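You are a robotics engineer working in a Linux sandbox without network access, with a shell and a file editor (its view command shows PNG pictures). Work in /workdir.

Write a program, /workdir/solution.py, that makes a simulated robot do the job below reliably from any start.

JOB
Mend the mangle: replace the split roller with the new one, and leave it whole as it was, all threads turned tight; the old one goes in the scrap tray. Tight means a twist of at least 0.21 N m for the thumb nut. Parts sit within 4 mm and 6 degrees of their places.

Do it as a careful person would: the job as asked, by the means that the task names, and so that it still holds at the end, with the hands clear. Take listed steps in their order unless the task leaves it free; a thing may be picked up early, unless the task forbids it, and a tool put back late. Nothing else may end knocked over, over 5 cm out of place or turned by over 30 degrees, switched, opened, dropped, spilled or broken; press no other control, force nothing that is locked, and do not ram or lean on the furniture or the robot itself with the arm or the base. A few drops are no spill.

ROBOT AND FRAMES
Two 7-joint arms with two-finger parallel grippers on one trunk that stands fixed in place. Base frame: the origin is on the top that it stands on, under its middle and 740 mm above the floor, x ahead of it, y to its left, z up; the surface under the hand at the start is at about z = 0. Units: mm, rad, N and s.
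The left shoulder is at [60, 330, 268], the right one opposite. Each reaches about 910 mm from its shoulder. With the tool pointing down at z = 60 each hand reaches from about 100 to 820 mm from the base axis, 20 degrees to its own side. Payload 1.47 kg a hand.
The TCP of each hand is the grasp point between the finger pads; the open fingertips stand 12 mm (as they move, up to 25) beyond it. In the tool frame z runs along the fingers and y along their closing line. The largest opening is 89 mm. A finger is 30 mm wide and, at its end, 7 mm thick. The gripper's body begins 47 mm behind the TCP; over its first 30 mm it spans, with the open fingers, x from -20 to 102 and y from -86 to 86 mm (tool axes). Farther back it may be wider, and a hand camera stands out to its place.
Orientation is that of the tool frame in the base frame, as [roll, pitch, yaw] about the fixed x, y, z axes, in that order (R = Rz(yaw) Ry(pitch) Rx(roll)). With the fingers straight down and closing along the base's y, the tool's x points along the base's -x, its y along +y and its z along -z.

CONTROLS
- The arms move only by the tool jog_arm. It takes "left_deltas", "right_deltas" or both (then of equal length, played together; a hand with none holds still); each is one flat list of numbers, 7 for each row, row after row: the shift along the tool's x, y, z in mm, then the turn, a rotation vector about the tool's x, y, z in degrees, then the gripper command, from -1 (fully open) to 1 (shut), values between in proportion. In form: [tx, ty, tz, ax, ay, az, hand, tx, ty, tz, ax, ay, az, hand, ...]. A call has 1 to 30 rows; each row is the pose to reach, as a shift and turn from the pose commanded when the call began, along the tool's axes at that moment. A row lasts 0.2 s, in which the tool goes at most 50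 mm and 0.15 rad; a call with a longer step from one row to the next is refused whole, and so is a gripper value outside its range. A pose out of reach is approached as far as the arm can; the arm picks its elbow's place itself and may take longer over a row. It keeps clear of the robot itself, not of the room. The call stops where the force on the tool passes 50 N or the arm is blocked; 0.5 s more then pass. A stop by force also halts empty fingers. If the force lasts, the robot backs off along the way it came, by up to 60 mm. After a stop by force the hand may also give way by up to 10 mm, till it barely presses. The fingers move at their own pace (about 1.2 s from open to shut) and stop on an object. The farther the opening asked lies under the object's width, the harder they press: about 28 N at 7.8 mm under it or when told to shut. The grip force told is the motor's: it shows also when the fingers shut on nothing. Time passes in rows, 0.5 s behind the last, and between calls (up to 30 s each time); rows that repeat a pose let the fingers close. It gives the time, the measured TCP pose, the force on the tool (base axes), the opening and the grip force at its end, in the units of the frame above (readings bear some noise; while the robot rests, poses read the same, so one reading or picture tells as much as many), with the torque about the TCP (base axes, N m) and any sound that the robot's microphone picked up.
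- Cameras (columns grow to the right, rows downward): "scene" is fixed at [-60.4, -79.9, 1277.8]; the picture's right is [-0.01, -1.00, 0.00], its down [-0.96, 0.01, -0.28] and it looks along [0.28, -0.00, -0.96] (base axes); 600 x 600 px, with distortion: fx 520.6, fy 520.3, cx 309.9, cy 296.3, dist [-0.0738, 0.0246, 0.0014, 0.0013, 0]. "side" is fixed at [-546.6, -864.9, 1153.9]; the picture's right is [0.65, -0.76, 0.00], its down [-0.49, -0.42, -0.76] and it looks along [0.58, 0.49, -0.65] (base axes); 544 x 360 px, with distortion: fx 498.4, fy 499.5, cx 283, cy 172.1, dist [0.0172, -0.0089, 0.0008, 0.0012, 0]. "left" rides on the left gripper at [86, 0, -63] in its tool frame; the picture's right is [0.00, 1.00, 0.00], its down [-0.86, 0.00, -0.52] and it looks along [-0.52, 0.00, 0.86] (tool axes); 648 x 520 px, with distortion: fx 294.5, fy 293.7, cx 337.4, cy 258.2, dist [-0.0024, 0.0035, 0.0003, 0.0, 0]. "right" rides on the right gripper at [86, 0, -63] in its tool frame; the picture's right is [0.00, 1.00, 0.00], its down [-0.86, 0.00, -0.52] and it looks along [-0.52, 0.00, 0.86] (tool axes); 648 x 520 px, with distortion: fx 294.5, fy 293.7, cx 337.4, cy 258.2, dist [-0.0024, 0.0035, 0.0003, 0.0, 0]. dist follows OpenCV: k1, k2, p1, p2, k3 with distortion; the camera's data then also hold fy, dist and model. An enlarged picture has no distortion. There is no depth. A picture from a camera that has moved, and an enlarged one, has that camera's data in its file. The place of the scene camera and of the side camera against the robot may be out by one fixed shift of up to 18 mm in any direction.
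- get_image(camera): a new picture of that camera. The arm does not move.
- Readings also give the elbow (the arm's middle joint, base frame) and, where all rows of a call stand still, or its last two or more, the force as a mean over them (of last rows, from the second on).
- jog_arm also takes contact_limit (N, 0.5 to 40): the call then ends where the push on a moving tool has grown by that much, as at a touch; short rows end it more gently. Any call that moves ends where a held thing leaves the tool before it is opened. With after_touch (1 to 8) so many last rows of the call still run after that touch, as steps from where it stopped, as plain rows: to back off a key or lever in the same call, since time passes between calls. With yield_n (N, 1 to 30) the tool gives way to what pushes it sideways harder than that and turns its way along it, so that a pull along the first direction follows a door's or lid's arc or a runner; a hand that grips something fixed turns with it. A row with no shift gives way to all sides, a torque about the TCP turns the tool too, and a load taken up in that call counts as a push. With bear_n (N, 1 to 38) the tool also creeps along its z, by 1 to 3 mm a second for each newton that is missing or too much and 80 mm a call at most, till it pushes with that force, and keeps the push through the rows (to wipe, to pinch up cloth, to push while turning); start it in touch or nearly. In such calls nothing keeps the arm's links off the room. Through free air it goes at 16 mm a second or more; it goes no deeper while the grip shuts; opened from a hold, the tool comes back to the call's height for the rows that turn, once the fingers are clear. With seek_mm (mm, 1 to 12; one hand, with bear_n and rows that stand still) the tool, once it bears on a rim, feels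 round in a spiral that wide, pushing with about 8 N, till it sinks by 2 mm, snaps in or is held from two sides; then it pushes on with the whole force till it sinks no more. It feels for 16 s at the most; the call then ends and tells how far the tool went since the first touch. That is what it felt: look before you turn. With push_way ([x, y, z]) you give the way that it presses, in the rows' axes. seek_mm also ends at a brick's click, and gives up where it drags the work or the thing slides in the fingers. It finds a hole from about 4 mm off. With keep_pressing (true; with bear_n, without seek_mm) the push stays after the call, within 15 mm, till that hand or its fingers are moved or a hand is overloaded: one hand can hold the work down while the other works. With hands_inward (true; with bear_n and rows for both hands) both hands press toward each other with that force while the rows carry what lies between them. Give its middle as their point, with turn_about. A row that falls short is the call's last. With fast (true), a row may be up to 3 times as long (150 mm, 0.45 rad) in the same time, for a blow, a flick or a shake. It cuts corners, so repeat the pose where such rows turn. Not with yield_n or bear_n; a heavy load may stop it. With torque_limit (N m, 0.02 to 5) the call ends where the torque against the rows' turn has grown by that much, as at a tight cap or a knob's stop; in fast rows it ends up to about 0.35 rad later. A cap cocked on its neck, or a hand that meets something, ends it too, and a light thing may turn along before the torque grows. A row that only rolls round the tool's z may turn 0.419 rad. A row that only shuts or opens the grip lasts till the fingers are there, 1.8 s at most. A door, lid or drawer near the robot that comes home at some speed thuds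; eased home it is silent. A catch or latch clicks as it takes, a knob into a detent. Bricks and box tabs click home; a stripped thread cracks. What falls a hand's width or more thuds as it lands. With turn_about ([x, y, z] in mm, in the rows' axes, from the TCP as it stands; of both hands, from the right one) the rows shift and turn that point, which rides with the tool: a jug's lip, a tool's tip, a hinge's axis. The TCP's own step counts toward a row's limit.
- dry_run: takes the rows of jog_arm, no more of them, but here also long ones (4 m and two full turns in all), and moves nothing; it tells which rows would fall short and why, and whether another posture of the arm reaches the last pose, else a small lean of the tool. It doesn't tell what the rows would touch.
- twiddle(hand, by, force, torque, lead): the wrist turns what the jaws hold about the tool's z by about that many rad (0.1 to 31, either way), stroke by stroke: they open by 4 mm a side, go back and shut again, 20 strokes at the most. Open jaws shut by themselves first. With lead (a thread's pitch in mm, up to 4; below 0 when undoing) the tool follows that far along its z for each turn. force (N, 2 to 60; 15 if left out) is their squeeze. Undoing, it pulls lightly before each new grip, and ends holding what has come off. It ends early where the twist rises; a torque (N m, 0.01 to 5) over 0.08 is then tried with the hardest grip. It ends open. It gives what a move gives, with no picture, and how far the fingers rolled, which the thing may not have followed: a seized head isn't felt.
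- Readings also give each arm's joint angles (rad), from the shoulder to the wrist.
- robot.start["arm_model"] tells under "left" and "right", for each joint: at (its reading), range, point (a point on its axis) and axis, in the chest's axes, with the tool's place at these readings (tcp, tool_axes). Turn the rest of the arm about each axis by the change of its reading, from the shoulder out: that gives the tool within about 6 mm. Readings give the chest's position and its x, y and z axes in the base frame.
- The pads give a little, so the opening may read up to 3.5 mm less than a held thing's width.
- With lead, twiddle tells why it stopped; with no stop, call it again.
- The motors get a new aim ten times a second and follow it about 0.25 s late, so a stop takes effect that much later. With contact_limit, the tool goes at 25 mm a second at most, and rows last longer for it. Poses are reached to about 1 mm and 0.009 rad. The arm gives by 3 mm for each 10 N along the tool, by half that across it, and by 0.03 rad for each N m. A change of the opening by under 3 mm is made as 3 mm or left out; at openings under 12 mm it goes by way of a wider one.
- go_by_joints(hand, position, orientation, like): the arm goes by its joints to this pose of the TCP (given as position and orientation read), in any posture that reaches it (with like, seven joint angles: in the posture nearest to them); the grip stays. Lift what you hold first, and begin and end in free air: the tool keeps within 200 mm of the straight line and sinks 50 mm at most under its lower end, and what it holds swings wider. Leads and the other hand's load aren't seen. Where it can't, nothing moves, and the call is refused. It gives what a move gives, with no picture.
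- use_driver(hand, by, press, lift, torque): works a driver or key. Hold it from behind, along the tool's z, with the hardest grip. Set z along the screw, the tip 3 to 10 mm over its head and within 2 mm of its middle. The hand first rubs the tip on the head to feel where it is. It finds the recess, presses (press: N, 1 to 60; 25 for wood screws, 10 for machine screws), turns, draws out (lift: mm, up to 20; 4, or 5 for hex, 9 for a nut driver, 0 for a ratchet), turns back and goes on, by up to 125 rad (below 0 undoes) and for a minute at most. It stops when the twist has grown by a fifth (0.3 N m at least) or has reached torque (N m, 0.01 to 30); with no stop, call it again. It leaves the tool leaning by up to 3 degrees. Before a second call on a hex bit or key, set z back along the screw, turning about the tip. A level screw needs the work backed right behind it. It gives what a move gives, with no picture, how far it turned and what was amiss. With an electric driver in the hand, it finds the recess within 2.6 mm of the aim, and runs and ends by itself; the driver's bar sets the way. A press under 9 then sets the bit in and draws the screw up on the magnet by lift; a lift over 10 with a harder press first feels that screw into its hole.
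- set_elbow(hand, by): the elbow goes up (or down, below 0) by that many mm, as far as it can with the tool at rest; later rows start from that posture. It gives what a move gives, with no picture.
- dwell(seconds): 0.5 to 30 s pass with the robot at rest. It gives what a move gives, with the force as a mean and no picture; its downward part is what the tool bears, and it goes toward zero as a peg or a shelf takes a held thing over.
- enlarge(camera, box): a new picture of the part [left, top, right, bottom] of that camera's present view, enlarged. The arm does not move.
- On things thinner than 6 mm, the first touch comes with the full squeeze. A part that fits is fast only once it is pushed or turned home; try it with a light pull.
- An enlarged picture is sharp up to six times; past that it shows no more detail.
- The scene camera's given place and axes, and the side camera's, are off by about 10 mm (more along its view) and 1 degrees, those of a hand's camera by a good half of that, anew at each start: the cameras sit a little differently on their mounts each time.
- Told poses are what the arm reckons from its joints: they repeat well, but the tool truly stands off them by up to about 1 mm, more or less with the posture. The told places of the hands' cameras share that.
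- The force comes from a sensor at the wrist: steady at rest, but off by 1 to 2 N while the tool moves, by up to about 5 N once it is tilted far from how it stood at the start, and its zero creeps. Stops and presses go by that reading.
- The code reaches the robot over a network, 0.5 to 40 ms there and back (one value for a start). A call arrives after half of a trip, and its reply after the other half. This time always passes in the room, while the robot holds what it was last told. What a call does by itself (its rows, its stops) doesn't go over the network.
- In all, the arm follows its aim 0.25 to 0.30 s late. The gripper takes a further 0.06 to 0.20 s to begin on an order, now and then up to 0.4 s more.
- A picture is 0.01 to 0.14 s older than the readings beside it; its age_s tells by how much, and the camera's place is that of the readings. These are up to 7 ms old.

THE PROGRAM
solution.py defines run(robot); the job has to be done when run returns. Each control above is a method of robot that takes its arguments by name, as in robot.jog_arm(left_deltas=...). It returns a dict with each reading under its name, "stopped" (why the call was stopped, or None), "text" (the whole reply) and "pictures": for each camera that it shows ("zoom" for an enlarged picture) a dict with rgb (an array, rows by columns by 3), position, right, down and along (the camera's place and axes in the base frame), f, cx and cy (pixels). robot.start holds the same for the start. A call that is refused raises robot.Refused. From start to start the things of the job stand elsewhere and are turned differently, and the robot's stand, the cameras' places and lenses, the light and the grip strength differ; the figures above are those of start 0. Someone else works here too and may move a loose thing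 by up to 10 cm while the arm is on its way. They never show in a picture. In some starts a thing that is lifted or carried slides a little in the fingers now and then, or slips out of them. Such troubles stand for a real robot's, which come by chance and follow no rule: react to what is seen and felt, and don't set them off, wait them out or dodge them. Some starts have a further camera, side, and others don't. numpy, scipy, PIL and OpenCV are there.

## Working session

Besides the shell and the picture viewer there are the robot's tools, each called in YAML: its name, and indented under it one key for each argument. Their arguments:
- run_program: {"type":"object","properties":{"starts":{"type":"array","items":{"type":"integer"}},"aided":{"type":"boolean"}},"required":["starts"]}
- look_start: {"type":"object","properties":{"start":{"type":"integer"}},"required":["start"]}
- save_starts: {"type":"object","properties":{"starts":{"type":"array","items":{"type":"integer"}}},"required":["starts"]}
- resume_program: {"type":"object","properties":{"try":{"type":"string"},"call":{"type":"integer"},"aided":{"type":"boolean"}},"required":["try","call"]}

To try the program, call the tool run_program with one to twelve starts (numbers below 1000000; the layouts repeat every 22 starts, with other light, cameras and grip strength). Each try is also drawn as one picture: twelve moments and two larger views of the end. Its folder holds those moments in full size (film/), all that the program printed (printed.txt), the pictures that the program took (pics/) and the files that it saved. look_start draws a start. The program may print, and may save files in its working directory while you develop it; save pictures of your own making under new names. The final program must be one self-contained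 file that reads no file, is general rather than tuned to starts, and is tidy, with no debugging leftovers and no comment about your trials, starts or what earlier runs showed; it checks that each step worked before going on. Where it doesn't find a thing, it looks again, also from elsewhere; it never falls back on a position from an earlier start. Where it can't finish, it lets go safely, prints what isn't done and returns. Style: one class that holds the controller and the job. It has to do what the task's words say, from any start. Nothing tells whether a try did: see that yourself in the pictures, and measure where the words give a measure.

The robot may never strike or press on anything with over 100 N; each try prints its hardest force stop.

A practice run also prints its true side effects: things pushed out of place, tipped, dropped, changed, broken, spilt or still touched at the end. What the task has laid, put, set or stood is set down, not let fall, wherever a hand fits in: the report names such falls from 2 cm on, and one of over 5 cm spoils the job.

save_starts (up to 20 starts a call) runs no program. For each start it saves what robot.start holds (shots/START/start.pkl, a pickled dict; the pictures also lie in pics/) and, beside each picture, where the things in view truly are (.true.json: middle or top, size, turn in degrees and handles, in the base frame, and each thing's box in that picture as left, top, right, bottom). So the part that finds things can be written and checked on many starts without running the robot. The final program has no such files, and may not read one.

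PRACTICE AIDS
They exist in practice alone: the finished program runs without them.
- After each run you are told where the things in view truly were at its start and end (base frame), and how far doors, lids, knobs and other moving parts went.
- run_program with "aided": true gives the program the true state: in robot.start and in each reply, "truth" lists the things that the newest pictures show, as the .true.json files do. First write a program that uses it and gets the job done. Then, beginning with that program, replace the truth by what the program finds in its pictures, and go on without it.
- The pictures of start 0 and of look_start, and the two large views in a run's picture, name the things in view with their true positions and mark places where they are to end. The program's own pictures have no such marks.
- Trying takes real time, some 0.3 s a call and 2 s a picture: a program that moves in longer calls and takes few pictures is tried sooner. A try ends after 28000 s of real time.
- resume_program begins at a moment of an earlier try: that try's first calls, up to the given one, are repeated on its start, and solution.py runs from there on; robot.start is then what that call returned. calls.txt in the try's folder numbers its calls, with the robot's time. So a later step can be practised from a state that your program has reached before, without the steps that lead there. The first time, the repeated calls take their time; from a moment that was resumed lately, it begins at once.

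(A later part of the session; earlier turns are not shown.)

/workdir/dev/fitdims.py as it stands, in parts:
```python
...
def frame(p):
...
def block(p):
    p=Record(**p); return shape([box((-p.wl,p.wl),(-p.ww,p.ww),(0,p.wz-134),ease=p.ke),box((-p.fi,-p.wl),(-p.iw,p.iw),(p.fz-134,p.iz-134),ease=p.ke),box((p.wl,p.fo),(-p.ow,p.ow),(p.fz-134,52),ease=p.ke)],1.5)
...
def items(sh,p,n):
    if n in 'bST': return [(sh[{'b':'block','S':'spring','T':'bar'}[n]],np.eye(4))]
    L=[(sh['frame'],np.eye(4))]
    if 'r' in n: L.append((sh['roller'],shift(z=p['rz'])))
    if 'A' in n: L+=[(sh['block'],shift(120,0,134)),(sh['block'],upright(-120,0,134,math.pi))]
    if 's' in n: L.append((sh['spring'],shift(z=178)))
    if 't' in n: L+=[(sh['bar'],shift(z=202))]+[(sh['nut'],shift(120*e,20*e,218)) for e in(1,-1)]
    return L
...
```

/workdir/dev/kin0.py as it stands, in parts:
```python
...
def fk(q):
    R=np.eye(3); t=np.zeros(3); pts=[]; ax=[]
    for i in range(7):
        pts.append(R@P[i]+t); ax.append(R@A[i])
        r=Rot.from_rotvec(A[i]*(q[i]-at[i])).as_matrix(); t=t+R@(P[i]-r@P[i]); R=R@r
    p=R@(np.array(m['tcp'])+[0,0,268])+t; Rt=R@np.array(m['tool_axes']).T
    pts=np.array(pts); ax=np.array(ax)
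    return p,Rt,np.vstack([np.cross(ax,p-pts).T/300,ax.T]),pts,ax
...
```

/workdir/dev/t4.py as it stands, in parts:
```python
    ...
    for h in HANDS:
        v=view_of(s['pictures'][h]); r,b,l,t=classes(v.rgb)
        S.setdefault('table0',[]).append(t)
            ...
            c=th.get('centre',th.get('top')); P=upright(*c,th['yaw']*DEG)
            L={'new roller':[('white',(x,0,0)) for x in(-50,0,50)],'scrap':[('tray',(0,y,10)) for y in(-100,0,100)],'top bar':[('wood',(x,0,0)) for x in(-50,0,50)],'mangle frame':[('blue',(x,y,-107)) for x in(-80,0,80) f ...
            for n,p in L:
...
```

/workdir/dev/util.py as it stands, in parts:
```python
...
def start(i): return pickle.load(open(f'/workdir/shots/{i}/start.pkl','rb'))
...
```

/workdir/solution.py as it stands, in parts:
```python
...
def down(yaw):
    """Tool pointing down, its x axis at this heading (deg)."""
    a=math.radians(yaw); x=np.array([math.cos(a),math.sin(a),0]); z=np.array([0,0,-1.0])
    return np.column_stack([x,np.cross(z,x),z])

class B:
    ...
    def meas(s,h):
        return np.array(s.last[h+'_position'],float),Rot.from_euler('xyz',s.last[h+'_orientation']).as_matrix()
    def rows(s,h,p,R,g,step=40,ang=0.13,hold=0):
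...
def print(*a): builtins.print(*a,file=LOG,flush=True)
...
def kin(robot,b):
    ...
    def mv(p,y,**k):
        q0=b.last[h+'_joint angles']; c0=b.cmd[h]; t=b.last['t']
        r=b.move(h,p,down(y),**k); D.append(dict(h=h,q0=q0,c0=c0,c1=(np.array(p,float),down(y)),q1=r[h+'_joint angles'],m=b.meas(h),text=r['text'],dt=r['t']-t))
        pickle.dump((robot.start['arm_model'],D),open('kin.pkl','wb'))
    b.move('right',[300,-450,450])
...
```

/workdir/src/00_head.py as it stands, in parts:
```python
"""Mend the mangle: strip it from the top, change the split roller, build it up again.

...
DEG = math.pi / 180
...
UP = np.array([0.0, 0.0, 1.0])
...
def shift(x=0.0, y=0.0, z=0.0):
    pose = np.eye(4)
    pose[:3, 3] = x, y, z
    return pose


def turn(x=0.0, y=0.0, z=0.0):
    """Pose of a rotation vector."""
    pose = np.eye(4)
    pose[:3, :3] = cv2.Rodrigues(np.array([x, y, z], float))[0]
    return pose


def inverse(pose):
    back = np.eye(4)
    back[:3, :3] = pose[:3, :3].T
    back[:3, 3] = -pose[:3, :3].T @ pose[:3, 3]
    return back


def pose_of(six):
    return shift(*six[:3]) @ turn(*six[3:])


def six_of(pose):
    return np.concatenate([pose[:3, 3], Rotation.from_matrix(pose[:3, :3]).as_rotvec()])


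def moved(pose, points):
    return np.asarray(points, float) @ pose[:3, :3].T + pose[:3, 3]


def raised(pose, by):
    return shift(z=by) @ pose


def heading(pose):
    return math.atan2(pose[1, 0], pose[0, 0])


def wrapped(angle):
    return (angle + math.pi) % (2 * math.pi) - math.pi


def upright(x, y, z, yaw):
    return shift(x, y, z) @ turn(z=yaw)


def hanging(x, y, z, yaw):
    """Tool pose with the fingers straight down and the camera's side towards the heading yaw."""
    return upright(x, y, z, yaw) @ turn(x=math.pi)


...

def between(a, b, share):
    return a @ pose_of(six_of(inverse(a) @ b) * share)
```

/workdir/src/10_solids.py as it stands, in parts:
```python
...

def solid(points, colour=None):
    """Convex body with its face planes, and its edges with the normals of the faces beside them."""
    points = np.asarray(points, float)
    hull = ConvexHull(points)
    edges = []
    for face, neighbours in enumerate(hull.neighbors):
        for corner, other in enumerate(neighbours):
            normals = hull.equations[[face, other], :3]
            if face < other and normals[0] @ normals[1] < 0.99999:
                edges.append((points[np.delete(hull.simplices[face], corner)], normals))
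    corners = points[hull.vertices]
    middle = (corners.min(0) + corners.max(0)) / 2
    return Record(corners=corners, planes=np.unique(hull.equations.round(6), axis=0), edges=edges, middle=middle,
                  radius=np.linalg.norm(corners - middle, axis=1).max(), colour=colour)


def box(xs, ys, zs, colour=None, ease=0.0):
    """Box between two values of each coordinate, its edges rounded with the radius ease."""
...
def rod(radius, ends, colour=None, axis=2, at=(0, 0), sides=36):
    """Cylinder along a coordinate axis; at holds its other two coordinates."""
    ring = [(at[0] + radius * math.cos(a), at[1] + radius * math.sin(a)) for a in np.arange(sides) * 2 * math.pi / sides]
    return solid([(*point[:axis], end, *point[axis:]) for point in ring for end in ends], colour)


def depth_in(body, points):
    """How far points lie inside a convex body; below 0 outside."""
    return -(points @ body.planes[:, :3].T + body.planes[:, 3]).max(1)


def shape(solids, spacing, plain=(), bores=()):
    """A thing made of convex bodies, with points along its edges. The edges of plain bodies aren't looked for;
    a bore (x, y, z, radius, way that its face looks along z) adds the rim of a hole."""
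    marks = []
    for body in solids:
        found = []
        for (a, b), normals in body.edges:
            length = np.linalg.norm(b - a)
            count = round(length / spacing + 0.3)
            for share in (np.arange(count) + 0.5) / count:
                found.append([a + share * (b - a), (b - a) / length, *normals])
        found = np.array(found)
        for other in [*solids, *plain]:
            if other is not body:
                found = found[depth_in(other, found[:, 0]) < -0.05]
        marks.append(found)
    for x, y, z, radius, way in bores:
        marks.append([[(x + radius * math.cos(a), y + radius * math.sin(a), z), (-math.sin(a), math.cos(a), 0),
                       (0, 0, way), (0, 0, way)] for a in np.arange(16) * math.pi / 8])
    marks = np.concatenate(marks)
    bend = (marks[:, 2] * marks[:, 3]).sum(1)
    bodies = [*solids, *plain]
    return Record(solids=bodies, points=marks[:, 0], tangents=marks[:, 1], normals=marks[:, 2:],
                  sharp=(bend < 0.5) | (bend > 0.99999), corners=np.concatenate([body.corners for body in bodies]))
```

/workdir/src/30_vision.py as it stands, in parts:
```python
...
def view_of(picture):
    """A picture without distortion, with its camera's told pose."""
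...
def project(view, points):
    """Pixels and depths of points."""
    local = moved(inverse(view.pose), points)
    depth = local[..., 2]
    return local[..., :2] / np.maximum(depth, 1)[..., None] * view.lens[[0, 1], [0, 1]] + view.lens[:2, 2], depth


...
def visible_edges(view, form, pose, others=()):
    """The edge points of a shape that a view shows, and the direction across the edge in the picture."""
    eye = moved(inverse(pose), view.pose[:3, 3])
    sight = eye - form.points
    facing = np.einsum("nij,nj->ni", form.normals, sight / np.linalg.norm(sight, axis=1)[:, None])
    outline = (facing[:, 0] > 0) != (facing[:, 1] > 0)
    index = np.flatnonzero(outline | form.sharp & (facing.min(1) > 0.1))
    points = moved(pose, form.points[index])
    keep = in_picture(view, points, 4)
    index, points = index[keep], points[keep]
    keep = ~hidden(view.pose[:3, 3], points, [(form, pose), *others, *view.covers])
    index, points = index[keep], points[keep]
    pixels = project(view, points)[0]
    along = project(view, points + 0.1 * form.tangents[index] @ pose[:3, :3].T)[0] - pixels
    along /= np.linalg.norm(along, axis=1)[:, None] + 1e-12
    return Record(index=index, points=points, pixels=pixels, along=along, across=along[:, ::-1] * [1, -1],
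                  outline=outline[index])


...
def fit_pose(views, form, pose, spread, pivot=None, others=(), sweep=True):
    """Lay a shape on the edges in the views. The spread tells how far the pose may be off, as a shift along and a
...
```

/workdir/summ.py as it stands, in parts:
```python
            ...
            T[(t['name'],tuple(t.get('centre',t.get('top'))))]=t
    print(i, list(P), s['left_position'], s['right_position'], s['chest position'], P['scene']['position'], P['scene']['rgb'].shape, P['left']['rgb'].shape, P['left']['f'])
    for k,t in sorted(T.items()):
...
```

```bash
cd /workdir; python3 - <<'E'
s=open('src/10_solids.py').read()
a=s.index('def shape(')
s=s[:a]+'''def shape(solids, spacing, bores=()):
    """A thing made of convex bodies, with points along its edges. A bore (x, y, z, radius) adds the rim of a hole
    in a top face."""
    marks = []
    for body in solids:
        found = []
        for (a, b), normals in body.edges:
            length = np.linalg.norm(b - a)
            count = round(length / spacing + 0.3)
            for share in (np.arange(count) + 0.5) / count:
                found.append([a + share * (b - a), (b - a) / length, *normals])
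        found = np.array(found)
        for other in solids:
            if other is not body:
                found = found[depth_in(other, found[:, 0]) < -0.05]
        marks.append(found)
    for x, y, z, radius in bores:
        marks.append([[(x + radius * math.cos(a), y + radius * math.sin(a), z), (-math.sin(a), math.cos(a), 0), UP, UP]
                      for a in np.arange(16) * math.pi / 8])
    marks = np.concatenate(marks)
    bend = (marks[:, 2] * marks[:, 3]).sum(1)
    return Record(solids=solids, points=marks[:, 0], tangents=marks[:, 1], normals=marks[:, 2:],
                  sharp=(bend < 0.5) | (bend > 0.99999), corners=np.concatenate([body.corners for body in solids]))


def joined(things):
    """One shape made of several, given as (shape, pose)."""
    solids = []
    for form, pose in things:
        for body in form.solids:
            normals = body.planes[:, :3] @ pose[:3, :3].T
            solids.append(Record(planes=np.c_[normals, body.planes[:, 3] - normals @ pose[:3, 3]], radius=body.radius,
                                 middle=moved(pose, body.middle), corners=moved(pose, body.corners), colour=body.colour))
    return Record(solids=solids, corners=np.concatenate([body.corners for body in solids]),
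                  points=np.concatenate([moved(pose, form.points) for form, pose in things]),
                  tangents=np.concatenate([form.tangents @ pose[:3, :3].T for form, pose in things]),
                  normals=np.concatenate([form.normals @ pose[:3, :3].T for form, pose in things]),
                  sharp=np.concatenate([form.sharp for form, _ in things]))


'''
s=s.replace("colour=None",'colour="any"')
open('src/10_solids.py','w').write(s)
s=open('src/00_head.py').read()
s=s.replace('''def between(a, b, share):
    return a @ pose_of(six_of(inverse(a) @ b) * share)
''','''def straight(start, goal, step=45.0):
    """Poses along the straight way from start to goal, each within one row of the one before."""
    six = six_of(inverse(start) @ goal)
    count = max(1, math.ceil(np.linalg.norm(six[:3]) / step), math.ceil(np.linalg.norm(six[3:]) / 0.14))
    return [start @ pose_of(six * (index + 1) / count) for index in range(count)]


def adjoint(pose):
    """Carries a small shift and turn from a pose's own axes into the axes that the pose is given in."""
    rotation = pose[:3, :3]
    return np.block([[rotation, cross_matrix(pose[:3, 3]) @ rotation], [np.zeros((3, 3)), rotation]])


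def cross_matrix(v):
    return np.array([[0, -v[2], v[1]], [v[2], 0, -v[0]], [-v[1], v[0], 0]])
''')
open('src/00_head.py','w').write(s)
E
cat > src/20_things.py <<'E'
def frame_shape():
    """The mangle's frame with the crank roller: x runs along the rollers, the origin lies on the table."""
    solids = [box((-140, 140), (-70, 70), (0, 12), "blue", ease=2.5), rod(22, (-99.7, 99.7), None, axis=0, at=(0, 85)),
              solid([(x, y, z) for x in (-112, 112) for y, z in ((-42, 39), (42, 39), (0, 56))], None)]
    for end in (1, -1):
        faces = (112 * end, 128 * end)
        solids.append(rod(2.95, (202, 234), None, at=(120 * end, 20 * end), sides=16))
        solids.append(solid([(x, y, z) for x in faces for y, z in ((-60, 12), (60, 12), (-42, 79), (42, 79))], "blue"))
        for side in (1, -1):
            cheek = [(x, side * y, z) for x in faces for y in (7, 33.5) for z in (110, 199)]
            top = [(x, side * y, 202) for x in (112.4 * end, 127.6 * end) for y in (8.8, 30)]
            haunch = [(x, side * y, z) for x in faces for y, z in ((7, 79), (42, 79), (33.5, 110), (7, 110))]
            solids += [solid(cheek + top, "blue"), solid(haunch, "blue")]
    return shape(solids, 4)


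def spring_shape():
    stations = [0, 11, 28, 45, 62, 80, 104, 128]
    solids = [box((-11, 11), (-7.5, 7.5), (7.4, 22.5), ease=0.5)]
    for end, (inner, outer) in itertools.product((1, -1), zip(stations[1:], stations[2:])):
        thickness = 3 * (1 + (outer <= 80) + (outer <= 45))
        solids.append(solid([(end * x, y, 12.5 * max(0, 1 - (x / 104) ** 2) + z)
                             for x in (inner, outer) for y in (-5.9, 5.9) for z in (0, thickness)]))
    return shape(solids, 2.5)


def finger_shape(opening):
    """What the fingers hide from the hand's camera, in the tool's frame."""
    half, tip = opening / 2, fingertip(opening)
    joints = ((16.5, -0.7, 8.5, -30, 1), (17, -0.7, 15, -62, -20), (20, -4, 30, -85, -48))
    return Record(solids=[box((-x, x), (side * (half + inner), side * (half + outer)), (tip + back, tip + front))
                          for x, inner, outer, back, front in joints for side in (1, -1)])


def fingertip(opening):
    """How far the fingertips stand beyond the TCP."""
    return math.sqrt(55 ** 2 - (opening / 2 - 9) ** 2) - 30


def kind_of(form, levels, repeat=math.pi, extra=(), **facts):
    """A kind of thing. It is looked for in slices at the levels, and looks the same after a turn by repeat.
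    The boxes round its bodies, and the extra ones, are what the arms keep clear of."""
    boxes = np.array([(body.corners.min(0), body.corners.max(0)) for body in (*form.solids, *extra)])
    return Record(form=form, levels=levels, repeat=repeat, boxes=boxes, **facts)


# A part is gripped at its width, at the height pinch over its origin, which then lies depth beyond the TCP. The
# camera's side of the hand points to one of its headings. It enters the mangle with its origin at the height entry.
FRAME = kind_of(frame_shape(), (6, 150, 210), extra=[box((-205, 205), (-20, 20), (15, 105))])
NUT = kind_of(shape([rod(14.9, (5, 17)), rod(8.2, (0, 5))], 2, bores=[(0, 0, 17, 2.7)]), (11,), repeat=0,
              width=30, weight=0.6, pinch=11, depth=17, headings=(0,), along=0, stand=0, entry=234, play=0.5)
BAR = kind_of(shape([box((-104, 104), (-18, 18), (0, 16), "wood", ease=1.75),
                     *(box((101.1 * end, 139 * end), (-33, 33), (0, 16), "wood") for end in (1, -1))],
                    3, bores=[(120, 20, 16, 3.55), (-120, -20, 16, 3.55)]), (8,),
              width=36, weight=1.6, pinch=8, depth=19, headings=(0, math.pi), along=32, stand=0, entry=234, play=0.6)
SPRING = kind_of(spring_shape(), (2, 8, 14),
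                 width=15, weight=1.35, pinch=15, depth=16, headings=(0, math.pi), along=0, stand=0, entry=202, play=1.2)
BLOCK = kind_of(shape([box((-9.1, 9.1), (-5.8, 5.8), (0, 43.8), ease=0.5), box((-14.4, -9.1), (-14.9, 14.9), (20, 44), ease=0.5),
                       box((9.1, 14.6), (-14.9, 14.9), (20, 52), ease=0.5)], 1.5), (10, 35), repeat=2 * math.pi,
                width=29, weight=1.3, pinch=38, depth=18, headings=(math.pi / 2, -math.pi / 2), along=0, stand=0,
                entry=202, play=1.2)
ROLLER = kind_of(shape([rod(22, (-99.7, 99.7), "pale", axis=0), rod(15.8, (-109.5, 109.5), None, axis=0),
                        rod(6.1, (-136, 136), None, axis=0, sides=16)], 4), (0,),
                 width=44, weight=6.0, pinch=0, depth=12, headings=(0, math.pi), along=0, stand=22, entry=208, play=2.2)
TRAY = kind_of(shape([box((-155, 155), (-55, 55), (0, 4), "pale"),
                      *(box((-155, 155), (52 * side, 55 * side), (4, 30)) for side in (1, -1)),
                      *(box((152 * end, 155 * end), (-52, 52), (4, 30)) for end in (1, -1))], 5), (3,))
REST = kind_of(shape([box((-130, 130), (-30, 30), (0, 8), "wood"),
                      *(box((114 * end, 126 * end), (-20, 20), (8, 37), "wood") for end in (1, -1))], 5), (6,))
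LEAFLET = kind_of(shape([solid([(x, y + thick, z) for x in (-210, 210) for y, z in ((-96, 0), (84, 265)) for thick in (0, 12)],
                               "pale")], 8), (25, 130, 240), repeat=2 * math.pi)
LEAFLET.boxes = np.array([((-215, 0.68 * z - 102, 0), (215, 102, z + 45)) for z in range(0, 265, 45)])

STACK = (("first thumb nut", NUT, upright(120, 20, 218, 0)),
         ("second thumb nut", NUT, upright(-120, -20, 218, math.pi)),
         ("top bar", BAR, shift(z=202)),
         ("leaf spring", SPRING, shift(z=178)),
         ("first bearing block", BLOCK, shift(120, 0, 134)),
         ("second bearing block", BLOCK, upright(-120, 0, 134, math.pi)))
ROLLER_SEAT = shift(z=128.6)
TRAY_SEAT = shift(z=26)
THREAD_LENGTH, THREAD_PITCH, TIGHT_TWIST = 6.0, 1.0, 0.30


E
cat > src/35_search.py <<'E'


def colour_masks(view):
    """Sort the pixels by their colour against the table's, which is the greenest large area."""
    logs = np.log(cv2.GaussianBlur(view.rgb.astype(np.float32), (0, 0), 1.0) + 6)
    tints = logs @ np.array([[1, 0, 0], [-1, -1, 1], [0, 1, 0]], np.float32)
    some = tints[::4, ::4].reshape(-1, 3)
    some = some[some[:, 2] >= np.percentile(some[:, 2], 20)]
    green = -some[:, 0] - 0.45 * some[:, 1]
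    table = np.median(some[green >= np.percentile(green, 85)], axis=0)
    for _ in range(3):
        apart = np.abs(some - table)[:, :2].max(1)
        table = np.median(some[apart <= apart.min() + 0.05], axis=0)
    red, blue, light = np.moveaxis(tints - table, 2, 0)
    bare = (np.hypot(red, blue) < 0.08) & (light > -0.7)
    masks = {"table": bare, "any": ~bare, "blue": (blue - 1.5 * red > 0.2) & (light < -0.2), "wood": (red > 0.1) & (blue < 0.06),
             "pale": (red > 0.04) & (red < 0.22) & (blue > 0.07) & (blue < 0.3) & (light > -0.6)}
    return {colour: mask.astype(np.uint8) for colour, mask in masks.items()}


def unhidden(view, things):
    """Mask of the pixels that show neither the robot nor the things, given as (shape, pose)."""
    mask = np.ones(view.rgb.shape[:2], np.uint8)
    for pixel, depth, radius in zip(*project(view, view.balls.centres), view.balls.radii):
        if depth > radius + 30:
            cv2.circle(mask, tuple(pixel.astype(int).tolist()), int(1.25 * radius * view.lens[0, 0] / depth), 0, -1)
    for form, pose in (*things, *view.covers):
        for body in form.solids:
            pixels, depth = project(view, moved(pose, body.corners))
            if (depth > 5).sum() > 2:
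                cv2.fillConvexPoly(mask, cv2.convexHull(pixels[depth > 5].astype(np.int32)), 0)
    return cv2.erode(mask, np.ones((5, 5), np.uint8))


def grid_of(xs, ys):
    return np.dstack([*np.meshgrid(xs, ys), np.zeros((len(ys), len(xs)))])


def colour_counts(views, masks, colour, points):
    """How many views show each point of a grid, and how many of them show it in the colour."""
    seen, hits = np.zeros((2, *points.shape[:2]), np.float32)
    for view, mask in zip(views, masks):
        pixels, depth = project(view, points)
        states = cv2.remap(mask * (1 + view.colours[colour]), pixels.astype(np.float32), None, cv2.INTER_NEAREST) * (depth > 20)
        seen += states > 0
        hits += states > 1
    return seen, hits


def likely_poses(views, masks, kind, form, lying, grid, allowed):
    """Where on the grid a shape that lies this way matches the colours in the views best: (score, pose), best first."""
    cell = grid[0, 1, 0] - grid[0, 0, 0]
    corners = moved(lying, form.corners)
    steps = np.arange(-1, 1.001, 1 / (np.abs(corners[:, :2]).max() * 1.15 // cell + 6))
    steps *= cell / (steps[1] - steps[0])
    patch, layers = grid_of(steps, steps), []
    for z in moved(lying, [(0, 0, level) for level in kind.levels])[:, 2]:
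        local = moved(inverse(lying), patch.reshape(-1, 3) + z * UP)
        for colour in {body.colour for body in form.solids} - {None}:
            inside = np.any([depth_in(body, local) > -cell / 3 for body in form.solids if body.colour == colour], axis=0)
            if inside.any():
                inside = inside.reshape(patch.shape[:2]).astype(np.float32)
                ring = cv2.dilate(inside, np.ones((9, 9))) - cv2.dilate(inside, np.ones((3, 3)))
                seen, hits = colour_counts(views, masks, colour, grid + z * UP)
                layers.append(((hits - seen / 2) / (seen + 0.2), inside / inside.sum() - ring / ring.sum()))
    best, yaws = np.full(grid.shape[:2], -1.0), np.zeros(grid.shape[:2])
    for yaw in np.arange(0, kind.repeat + 1e-3, 6 * DEG):
        spin = cv2.getRotationMatrix2D((len(steps) // 2,) * 2, -yaw / DEG, 1)
        score = sum(cv2.filter2D(evidence, -1, cv2.warpAffine(kernel, spin, kernel.shape), borderType=cv2.BORDER_CONSTANT)
                    for evidence, kernel in layers) / len(layers)
        yaws[score > best] = yaw
        best = np.maximum(best, score)
    best[~allowed] = -1
    found = []
    while len(found) < 3 and best.max() > max([0.15] + [0.6 * score for score, _ in found]):
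        peak = np.unravel_index(best.argmax(), best.shape)
        found.append((best[peak], upright(*grid[peak], yaws[peak]) @ lying))
        best[np.linalg.norm(grid - grid[peak], axis=2) < 10 * cell] = -1
    return found


E
cat > src/40_arms.py <<'E'
# ----------------------------------------------------------------------------------------------- arms

# Capsules round the right arm with its joints at zero, from the shoulder; the left arm is its mirror image.
LINK_CAPSULES = ((0, (0, 0, -215), (0, 0, 0), 54), (1, (0, 0, 0), (0, 80, 0), 54), (1, (0, 85, 0), (0, 85, 125), 48),
                 (1, (0, 40, 125), (0, 0, 125), 48), (1, (0, 0, 175), (0, 0, 225), 48), (2, (52, 10, 293), (52, -80, 293), 52),
                 (3, (26, -90, 330), (-25, -90, 400), 46), (3, (-25, -45, 400), (-25, 0, 400), 48),
                 (3, (-25, 0, 450), (-25, 0, 500), 47), (4, (-25, -55, 555), (-25, -65, 635), 42),
                 (5, (-25, 15, 635), (-101, 0, 625), 45), (5, (-101, 0, 670), (-101, 0, 720), 44))
MAST_CAPSULES = (((0, 0, 30), (0, 0, 60), 52), ((-70, 0, 110), (60, 0, 110), 34), ((-10, 0, 135), (-165, 0, 650), 29),
                 ((-140, 0, 720), (-100, 0, 830), 90))


def balls_along(start, end, radius):
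    count = math.ceil(math.dist(start, end) / (1.1 * radius)) + 1
    return [(*centre, radius) for centre in np.linspace(start, end, count)]


def hand_balls(opening):
    """Rows of x, y, z, radius that cover the gripper and its camera, in the tool's frame."""
    half, tip = opening / 2, fingertip(opening)
    balls = [(0, 0, -128, 40), (0, 0, -67, 20), (86, 0, -64, 17), (74, 0, -92, 14), (58, 0, -120, 14)]
    for side in (1, -1):
        balls += [(0, side * 18, -100, 36), (0, side * 30, -67, 20), (0, side * (half + 22), tip - 70, 20)]
        balls += [(x, side * (half + 7), tip - 38, 8) for x in (-8, 8)]
        balls += [(x, side * (half + 3.5), tip - back, 3.5) for x in (-11.5, 0, 11.5) for back in (3.5, 18)]
    return np.array(balls)


def link_poses(arm, angles):
    """For rows of joint angles: how each of the seven links has moved from where it is with all joints at zero."""
    angles = np.asarray(angles, float)[..., None, None]
    links = np.eye(4) + np.sin(angles) * arm.twists + (1 - np.cos(angles)) * (arm.twists @ arm.twists)
    for joint in range(1, 7):
        links[..., joint, :, :] = links[..., joint - 1, :, :] @ links[..., joint, :, :]
    return links


def twists_of(points, axes):
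    twists = np.zeros((7, 4, 4))
    for twist, point, axis in zip(twists, points, axes):
        twist[:3, :3] = cross_matrix(axis)
        twist[:3, 3] = np.cross(point, axis)
    return twists


def arm_of(model, chest):
    """The robot's own arm model, turned back to where all joints stand at zero."""
    points, axes = moved(chest, model["point"]), np.array(model["axis"], float) @ chest[:3, :3].T
    axes /= np.linalg.norm(axes, axis=1)[:, None]
    tool = shift(*model["tcp"])
    tool[:3, :3] = Rotation.from_matrix(np.array(model["tool_axes"]).T).as_matrix()
    links = link_poses(Record(twists=twists_of(points, axes)), -np.array(model["at"]))
    points = np.array([moved(link, point) for link, point in zip(links, points)])
    axes = np.einsum("nij,nj->ni", links[:, :3, :3], axes)
    mirror = round(axes[0, 2])
    balls = np.array([(link, *ball) for link, *capsule in LINK_CAPSULES for ball in balls_along(*capsule)])
    balls[:, 1:4] = balls[:, 1:4] * (1, mirror, 1) + points[1]
    limits = np.array(model["range"], float).T + [[0.06], [-0.06]]
    limits[0, 3] = 0.62  # short of the stretched elbow
    return Record(points=points, axes=axes, twists=twists_of(points, axes), tool=links[6] @ chest @ tool, limits=limits,
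                  shoulder=points[1], mirror=mirror, balls=balls)


def arm_balls(arm, angles, carried):
    """The balls of an arm at rows of joint angles, with the carried ones that are given in the tool's frame."""
    balls = np.r_[arm.balls, np.c_[np.full(len(carried), 6), moved(arm.tool, carried[:, :3]), carried[:, 3]]]
    links, owners = link_poses(arm, angles), balls[:, 0].astype(int)
    centres = [balls[owners == link, 1:4] @ np.swapaxes(links[..., link, :3, :3], -1, -2) + links[..., link, None, :3, 3]
               for link in range(7)]
    return Record(centres=np.concatenate(centres, axis=-2), radii=balls[:, 4], links=owners)


def room_to_boxes(centres, radii, boxes, pose):
    """Distance from balls to the nearest of some boxes; it is exact only where it is small."""
    def distance(points, low, high):
        return np.linalg.norm(np.maximum(np.maximum(low - points, points - high), 0), axis=-1)

    local = moved(inverse(pose), centres)
    room = distance(local, boxes[:, 0].min(0), boxes[:, 1].max(0))
    near = room - radii < 40
    room[near] = distance(local[near][:, None], boxes[:, 0], boxes[:, 1]).min(1)
    return room - radii


def room_to_balls(centres, radii, others, other_radii):
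    """Least distance between two sets of balls, for each row of them."""
    squares = (centres ** 2).sum(-1)[..., None] + (others ** 2).sum(-1)[..., None, :] - 2 * centres @ np.swapaxes(others, -1, -2)
    return (np.sqrt(np.maximum(squares, 0)) - radii[:, None] - other_radii).min((-1, -2))


def step_towards(arm, angles, goals):
    """One step of least joint motion, as the robot takes it, and whether the goals were all but reached before it."""
    links = link_poses(arm, angles)
    tools = links[:, 6] @ arm.tool
    axes = np.einsum("njab,jb->nja", links[:, :, :3, :3], arm.axes)
    points = np.einsum("njab,jb->nja", links[:, :, :3, :3], arm.points) + links[:, :, :3, 3]
    slopes = np.concatenate([np.cross(axes, tools[:, None, :3, 3] - points) / 300, axes], axis=2)
    turns = Rotation.from_matrix(goals[:, :3, :3] @ np.swapaxes(tools[:, :3, :3], 1, 2)).as_rotvec()
    miss = np.c_[(goals[:, :3, 3] - tools[:, :3, 3]) / 300, turns]
    step = (slopes @ np.linalg.solve(np.swapaxes(slopes, 1, 2) @ slopes + 1e-4 * np.eye(6), miss[..., None]))[..., 0]
    step *= 0.4 / np.maximum(np.abs(step).max(1, keepdims=True), 0.4)
    return angles + step, np.abs(miss).max(1) < 0.01


def within_limits(arm, angles):
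    return ((angles > arm.limits[0]) & (angles < arm.limits[1])).all(-1)


def follow(arm, starts, paths):
    """The joint angles along paths of tool poses, and which of the poses are reached."""
    longest = max(map(len, paths))
    paths = np.array([[*path, *[path[-1]] * (longest - len(path))] for path in paths])
    angles, trace = np.broadcast_to(starts, (len(paths), 7)), []
    for goals in np.swapaxes(paths, 0, 1):
        for _ in range(3):
            angles, reached = step_towards(arm, angles, goals)
        trace.append((angles, reached & within_limits(arm, angles)))
    return [np.stack(column, axis=1) for column in zip(*trace)]


def postures(arm, goals, swivel):
    """Elbow-up joint angles for tool poses, with the elbow swung sideways by about the swivel, and which are reached."""
    goals = np.array(goals)
    angles = np.tile([0.0, 0.0, 0.0, 1.6, 0.0, 1.54, 0.0], (len(goals), 1))
    angles[:, 0] = arm.mirror * np.arctan2(goals[:, 1, 3] - arm.shoulder[1], goals[:, 0, 3] - arm.shoulder[0]) + swivel
    angles[:, 2] = -swivel
    rolls = np.swapaxes(link_poses(arm, angles)[:, 6] @ arm.tool, 1, 2) @ goals
    angles[:, 6] = np.arctan2(rolls[:, 1, 0], rolls[:, 0, 0]) * (arm.axes[6] @ arm.tool[:3, 2])
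    for _ in range(12):
        angles, reached = step_towards(arm, angles, goals)
    angles[:, 6] = wrapped(angles[:, 6])
    return angles, reached & within_limits(arm, angles)


def awkwardness(arm, angles):
    """About how many seconds of detour it is worth to avoid a posture."""
    spare = np.minimum(angles - arm.limits[0], arm.limits[1] - angles).min(-1)
    return 2.5 * np.maximum(np.abs(angles[..., 2]) - 0.5, 0) ** 2 + 8 * np.maximum(0.3 - spare, 0)


def routes(arm, start, goal):
    """Ways of the tool from start to goal: up, round the arm's base and down, with the hand turning either way."""
    offsets = np.array([start[:2, 3], goal[:2, 3]]) - arm.shoulder[:2]
    radii, bearings = np.hypot(*offsets.T), np.arctan2(offsets[:, 1], offsets[:, 0])
    change = Rotation.from_matrix(goal[:3, :3] @ start[:3, :3].T)
    yaw = wrapped(2 * math.atan2(*change.as_quat()[2:]))
    tilt = (Rotation.from_rotvec(-yaw * UP) * change).as_rotvec()
    length = math.hypot(radii[1] - radii[0], radii.max() * (bearings[1] - bearings[0]))
    lowest = max(start[2, 3], goal[2, 3])
    found = []
    for height, lead, swing in itertools.product({lowest, max(lowest, 335), max(lowest, 400)}, (0.0, 0.3),
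                                                 (yaw, yaw - math.copysign(2 * math.pi, yaw))):
        knots = np.array([(0, start[2, 3]), (lead, height), (1 - lead, height), (1, goal[2, 3])])
        stops = [knots[-1:]]
        for a, b in zip(knots[-2::-1], knots[:0:-1]):
            share, rise = b - a
            rows = max(math.hypot(share * length, rise) / 44, share * (abs(swing) + np.linalg.norm(tilt)) / 0.14)
            stops.insert(0, np.linspace(a, b, math.ceil(rows), endpoint=False))
        shares, heights = np.concatenate([knots[:1], np.concatenate(stops)[1:-1], knots[-1:]])[1:].T
        path = np.tile(np.eye(4), (len(shares), 1, 1))
        spins = Rotation.from_rotvec(np.outer(shares, swing * UP)) * Rotation.from_rotvec(np.outer(shares, tilt))
        radius, bearing = np.interp(shares, (0, 1), radii), np.interp(shares, (0, 1), bearings)
        path[:, :3, :3] = spins.as_matrix() @ start[:3, :3]
        path[:, :3, 3] = np.c_[arm.shoulder[0] + radius * np.cos(bearing), arm.shoulder[1] + radius * np.sin(bearing), heights]
        found.append(list(path))
    return found


E
```

```text
(no output)
```

```bash
cd /workdir; python3 - <<'E'
s=open('src/20_things.py').read()
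s=s.replace('''    return Record(solids=[box((-x, x), (side * (half + inner), side * (half + outer)), (tip + back, tip + front))
                          for x, inner, outer, back, front in joints for side in (1, -1)])
''','''    fingers = [box((-x, x), (side * (half + inner), side * (half + outer)), (tip + back, tip + front))
               for x, inner, outer, back, front in joints for side in (1, -1)]
    return Record(solids=[*fingers, box((-20, 20), (-50, 50), (-60, -46))])
''')
open('src/20_things.py','w').write(s)
E
cat > src/50_grips.py <<'E'
# ---------------------------------------------------------------------------------------------- grips

def grips_of(kind, tilted):
    """Tool poses in a part's own frame with what each costs: the plain ones, or also those that lean along the part."""
    pitches = np.array([0, 12, -12, 24, -24, 36, 48]) * DEG if tilted else (0,)
    offsets = (0, -18, -36, 18) if tilted and kind is ROLLER else (0,)
    return [(upright(0, 0, kind.pinch, yaw) @ shift(x=kind.along + offset) @ turn(x=math.pi) @ turn(y=pitch) @ shift(z=-kind.depth),
             6 * abs(pitch) + abs(offset) / 9) for yaw, pitch, offset in itertools.product(kind.headings, pitches, offsets)]


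def same_poses(kind, pose, tilted):
    """The poses that a round part may as well be said to have, with what it costs to take it so."""
    if kind is NUT:
        return [(pose @ turn(z=angle), 0) for angle in np.arange(12) * 30 * DEG]
    if kind is ROLLER and tilted:
        return [(pose @ turn(x=angle), 6 * abs(angle)) for angle in np.arange(-4, 5) * 8 * DEG]
    return [(pose, 0)]


def same_seats(kind, seat):
    """The poses that are as good as a part's seat."""
    return [seat @ turn(z=2 * math.pi * index / count) for count in [12 if kind is NUT else 2 if kind is ROLLER else 1]
            for index in range(count)]


def backed(tool, by):
    """A tool pose drawn back as steeply as the fingers slide along what lies between them."""
    way = UP - tool[2, 1] * tool[:3, 1]
    return shift(*way * by / np.linalg.norm(way)) @ tool


def is_long(kind):
    return kind.boxes[:, 1, 0].max() > 100


def hover_height(kind):
    """The height of a part's origin at which it passes clear over the studs."""
    return 254 - kind.boxes[:, 0, 2].min()


def viewpoint(target, yaw, height):
    """The hanging tool pose at a height from which the hand's camera looks at a point."""
    return hanging(target[0], target[1], height, yaw) @ shift(x=0.6 * (height + 63 - target[2]) - 86)


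def travel_time(start, goal):
    distance, angle = gap(start, goal)
    return max(distance / 220, angle / 0.7)


def crowding(room, wanted):
    """Cost of a narrow place; endless where there is no room."""
    return np.where(room > 0, 4 * np.maximum(1 - room / wanted, 0) ** 2, np.inf)


E
cat > src/60_mender.py <<'E'
# ------------------------------------------------------------------------------------------------ job

class Mender:
    """Controller and job. A step that fails raises RuntimeError; the part is then taken up afresh."""

    def __init__(self, robot):
        def thing(name, kind, seat=None, seated=False):
            return Record(name=name, kind=kind, pose=None, seat=seat, seated=seated, hand=None, held=None, refitted=False)

        self.robot, self.reply = robot, robot.start
        chest = shift(*self.reply["chest position"])
        chest[:3, :3] = Rotation.from_matrix(np.array(self.reply["chest axes"]).T).as_matrix()
        self.arms = {hand: arm_of(self.reply["arm_model"][hand], chest) for hand in HANDS}
        self.mast = np.array([ball for capsule in MAST_CAPSULES for ball in balls_along(*capsule)])
        self.openings = {hand: min(self.reply[hand + "_width"], 89.0) for hand in HANDS}
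        self.waiting_poses = {hand: hanging(arm.shoulder[0] + 190, arm.shoulder[1] - 250 * arm.mirror, 450, -100 * DEG * arm.mirror)
                              for hand, arm in self.arms.items()}
        self.waiting = {}

        self.frame, self.tray = thing("mangle", FRAME), thing("scrap tray", TRAY)
        self.rest, self.leaflet = thing("roller rest", REST), thing("leaflet", LEAFLET)
        self.stack = [thing(name, kind, seat, True) for name, kind, seat in STACK]
        self.old, self.new = thing("split roller", ROLLER, ROLLER_SEAT, True), thing("new roller", ROLLER, ROLLER_SEAT)
        self.things = [self.frame, self.tray, self.rest, self.leaflet, *self.stack, self.old, self.new]

        # A Kalman filter keeps how each camera sits on its mount and where the mangle stands.
        self.mounts = {hand: np.eye(4) for hand in HANDS}
        self.doubt = np.diag(np.square(([5] * 3 + [0.01] * 3) * 2 + [30, 30, 0.5, 0.001, 0.001, 0.1]))
        self.grid = grid_of(np.arange(-200, 1100, 6), np.arange(-900, 900, 6))
        self.bare = np.zeros(self.grid.shape[:2], bool)
        self.shunned = []

    # ------------------------------------------------------------------------------------ readings

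    def tool(self, hand):
        pose = shift(*self.reply[hand + "_position"])
        pose[:3, :3] = Rotation.from_euler("xyz", self.reply[hand + "_orientation"]).as_matrix()
        return pose

    def angles(self, hand):
        return np.array(self.reply[hand + "_joint angles"])

    def force(self, hand):
        return np.array(self.reply.get(hand + "_mean force", self.reply[hand + "_force"]))

    def load(self, hand):
        return next((thing for thing in self.things if thing.hand == hand), None)

    def accept(self, reply):
        """Take in new readings; held parts go with their hands, unless the fingers have closed past them."""
        self.reply = reply
        for hand in HANDS:
            part = self.load(hand)
            if part and not part.seated:
                part.pose = self.tool(hand) @ part.held
                if reply[hand + "_width"] < part.kind.width - 6:
                    part.hand, part.pose = None, upright(*part.pose[:2, 3], part.kind.stand, heading(part.pose))
                    raise RuntimeError(f"the {part.name} has slipped out of the fingers")

    # -------------------------------------------------------------------------------------- moving

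    @staticmethod
    def deltas(hand, rows):
        """Rows of shift, turn and opening, as the robot takes them."""
        rows = np.array(rows, float)
        return {hand + "_deltas": np.c_[rows[:, :3], rows[:, 3:6] / DEG, 1 - rows[:, 6] / 44.5].ravel().tolist()}

    def rows_to(self, hand, poses):
        back, rows = inverse(self.tool(hand)), []
        for pose in poses:
            six = six_of(back @ pose)
            if rows and np.linalg.norm(six[3:] - rows[-1][3:6]) > math.pi:
                six[3:] *= 1 - 2 * math.pi / np.linalg.norm(six[3:])
            rows.append([*six, self.openings[hand]])
        return rows

    def jog(self, hand, rows, **limit):
        """Drive rows; tells whether the limit on force or torque ended them."""
        self.waiting.pop(hand, None)
        self.openings[hand] = rows[-1][6]
        self.accept(self.robot.jog_arm(**self.deltas(hand, rows), **limit))
        if self.reply["stopped"] and not limit:
            raise RuntimeError(f"the {hand} arm was stopped: {self.reply['stopped']}")
        return bool(self.reply["stopped"])

    def drive(self, hand, poses, **limit):
        for first in range(0, len(poses), 30):
            if self.jog(hand, self.rows_to(hand, poses[first:first + 30]), **limit):
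                return True
            if gap(self.tool(hand), poses[first:first + 30][-1])[0] > 9:
                raise RuntimeError(f"the {hand} arm fell short of its way")
        return False

    def in_reach(self, hand, rows):
        return "fall short" not in self.robot.dry_run(**self.deltas(hand, rows))["text"]

    def settle(self, hand, goal, tolerance):
        """Correct the pose till no point within 120 mm of the TCP is farther off than about the tolerance."""
        for _ in range(4):
            distance, angle = gap(self.tool(hand), goal)
            if max(distance, 100 * angle) < tolerance:
                return
            self.drive(hand, straight(self.tool(hand), goal))

    def grip(self, hand, opening):
        self.jog(hand, [[0, 0, 0, 0, 0, 0, opening]])

    def give_way(self, hand, free):
        """Follow the push of a gripped part that is held fast, along the closing line, till none is left."""
        for _ in range(3):
            push = (self.force(hand) - free) @ self.tool(hand)[:3, 1]
            if abs(push) < 1.0:
                return
            self.jog(hand, [[0, np.clip(0.17 * push, -3, 3), 0, 0, 0, 0, 0]] * 2)

    def lower(self, hand, goal, beyond=2.5):
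        """Feel straight down to a little beyond the goal, slowly at both ends. Gives the height over the goal at
        which something was touched, or None."""
        height = self.tool(hand)[2, 3] - goal[2, 3]
        heights = [height]
        while heights[-1] > -beyond:
            heights.append(max(-beyond, heights[-1] - (1.5 if heights[-1] > height - 6 or heights[-1] < 7 else 5)))
        if self.drive(hand, [raised(goal, by) for by in heights[1:]], contact_limit=3):
            return self.tool(hand)[2, 3] - goal[2, 3]
        return None

    # ------------------------------------------------------------------------------------ planning

    def fixed_balls(self, hand, planned=False):
        """The mast and the other arm, as it stands or as it will wait."""
        other = HANDS[1 - HANDS.index(hand)]
        angles = self.angles(other)
        if planned and other not in self.waiting:
            angles = postures(self.arms[other], [self.waiting_poses[other]], 0)[0][0]
        balls = arm_balls(self.arms[other], angles, hand_balls(self.openings[other]))
        return np.r_[balls.centres, self.mast[:, :3]], np.r_[balls.radii, self.mast[:, 3]]

    def clearance(self, hand, angles, opening, ignore=None, laden=False, planned=False):
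        """For rows of joint angles: the room round the hand and its load, and that round the arm and to the robot."""
        carried, part = hand_balls(opening), self.load(hand)
        if laden and part:
            points = part.kind.form.points[::1 + len(part.kind.form.points) // 40]
            carried = np.r_[carried, np.c_[moved(part.held, points), np.ones(len(points))]]
        balls = arm_balls(self.arms[hand], angles, carried)
        room = balls.centres[..., 2] - balls.radii
        for thing in self.things:
            if thing.pose is not None and thing.hand is None and thing is not ignore:
                room = np.minimum(room, room_to_boxes(balls.centres, balls.radii, thing.kind.boxes, thing.pose))
        moving, outer, inner = balls.links > 0, balls.links > 4, balls.links < 2
        to_others = room_to_balls(balls.centres[..., moving, :], balls.radii[moving], *self.fixed_balls(hand, planned))
        to_itself = room_to_balls(balls.centres[..., outer, :], balls.radii[outer], balls.centres[..., inner, :], balls.radii[inner])
        to_things = room[..., moving & (balls.links < 6)].min(-1) - 5
        return room[..., balls.links == 6].min(-1), np.minimum(to_things, np.minimum(to_others, to_itself))

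    def handiness(self, hand, chains, opening, ignore=None):
        """What it costs a hand to take up all poses of each chain; endless where it can't."""
        arm, chains = self.arms[hand], np.array(chains)
        costs = np.full(len(chains), np.inf)
        for swivel in SWIVELS:
            wanting = np.flatnonzero(costs > 1.5)
            if len(wanting):
                angles, reached = postures(arm, chains[wanting].reshape(-1, 4, 4), swivel)
                reached = reached.reshape(len(wanting), -1).all(1)
                wanting, angles = wanting[reached], angles.reshape(len(wanting), -1, 7)[reached]
            if len(wanting):
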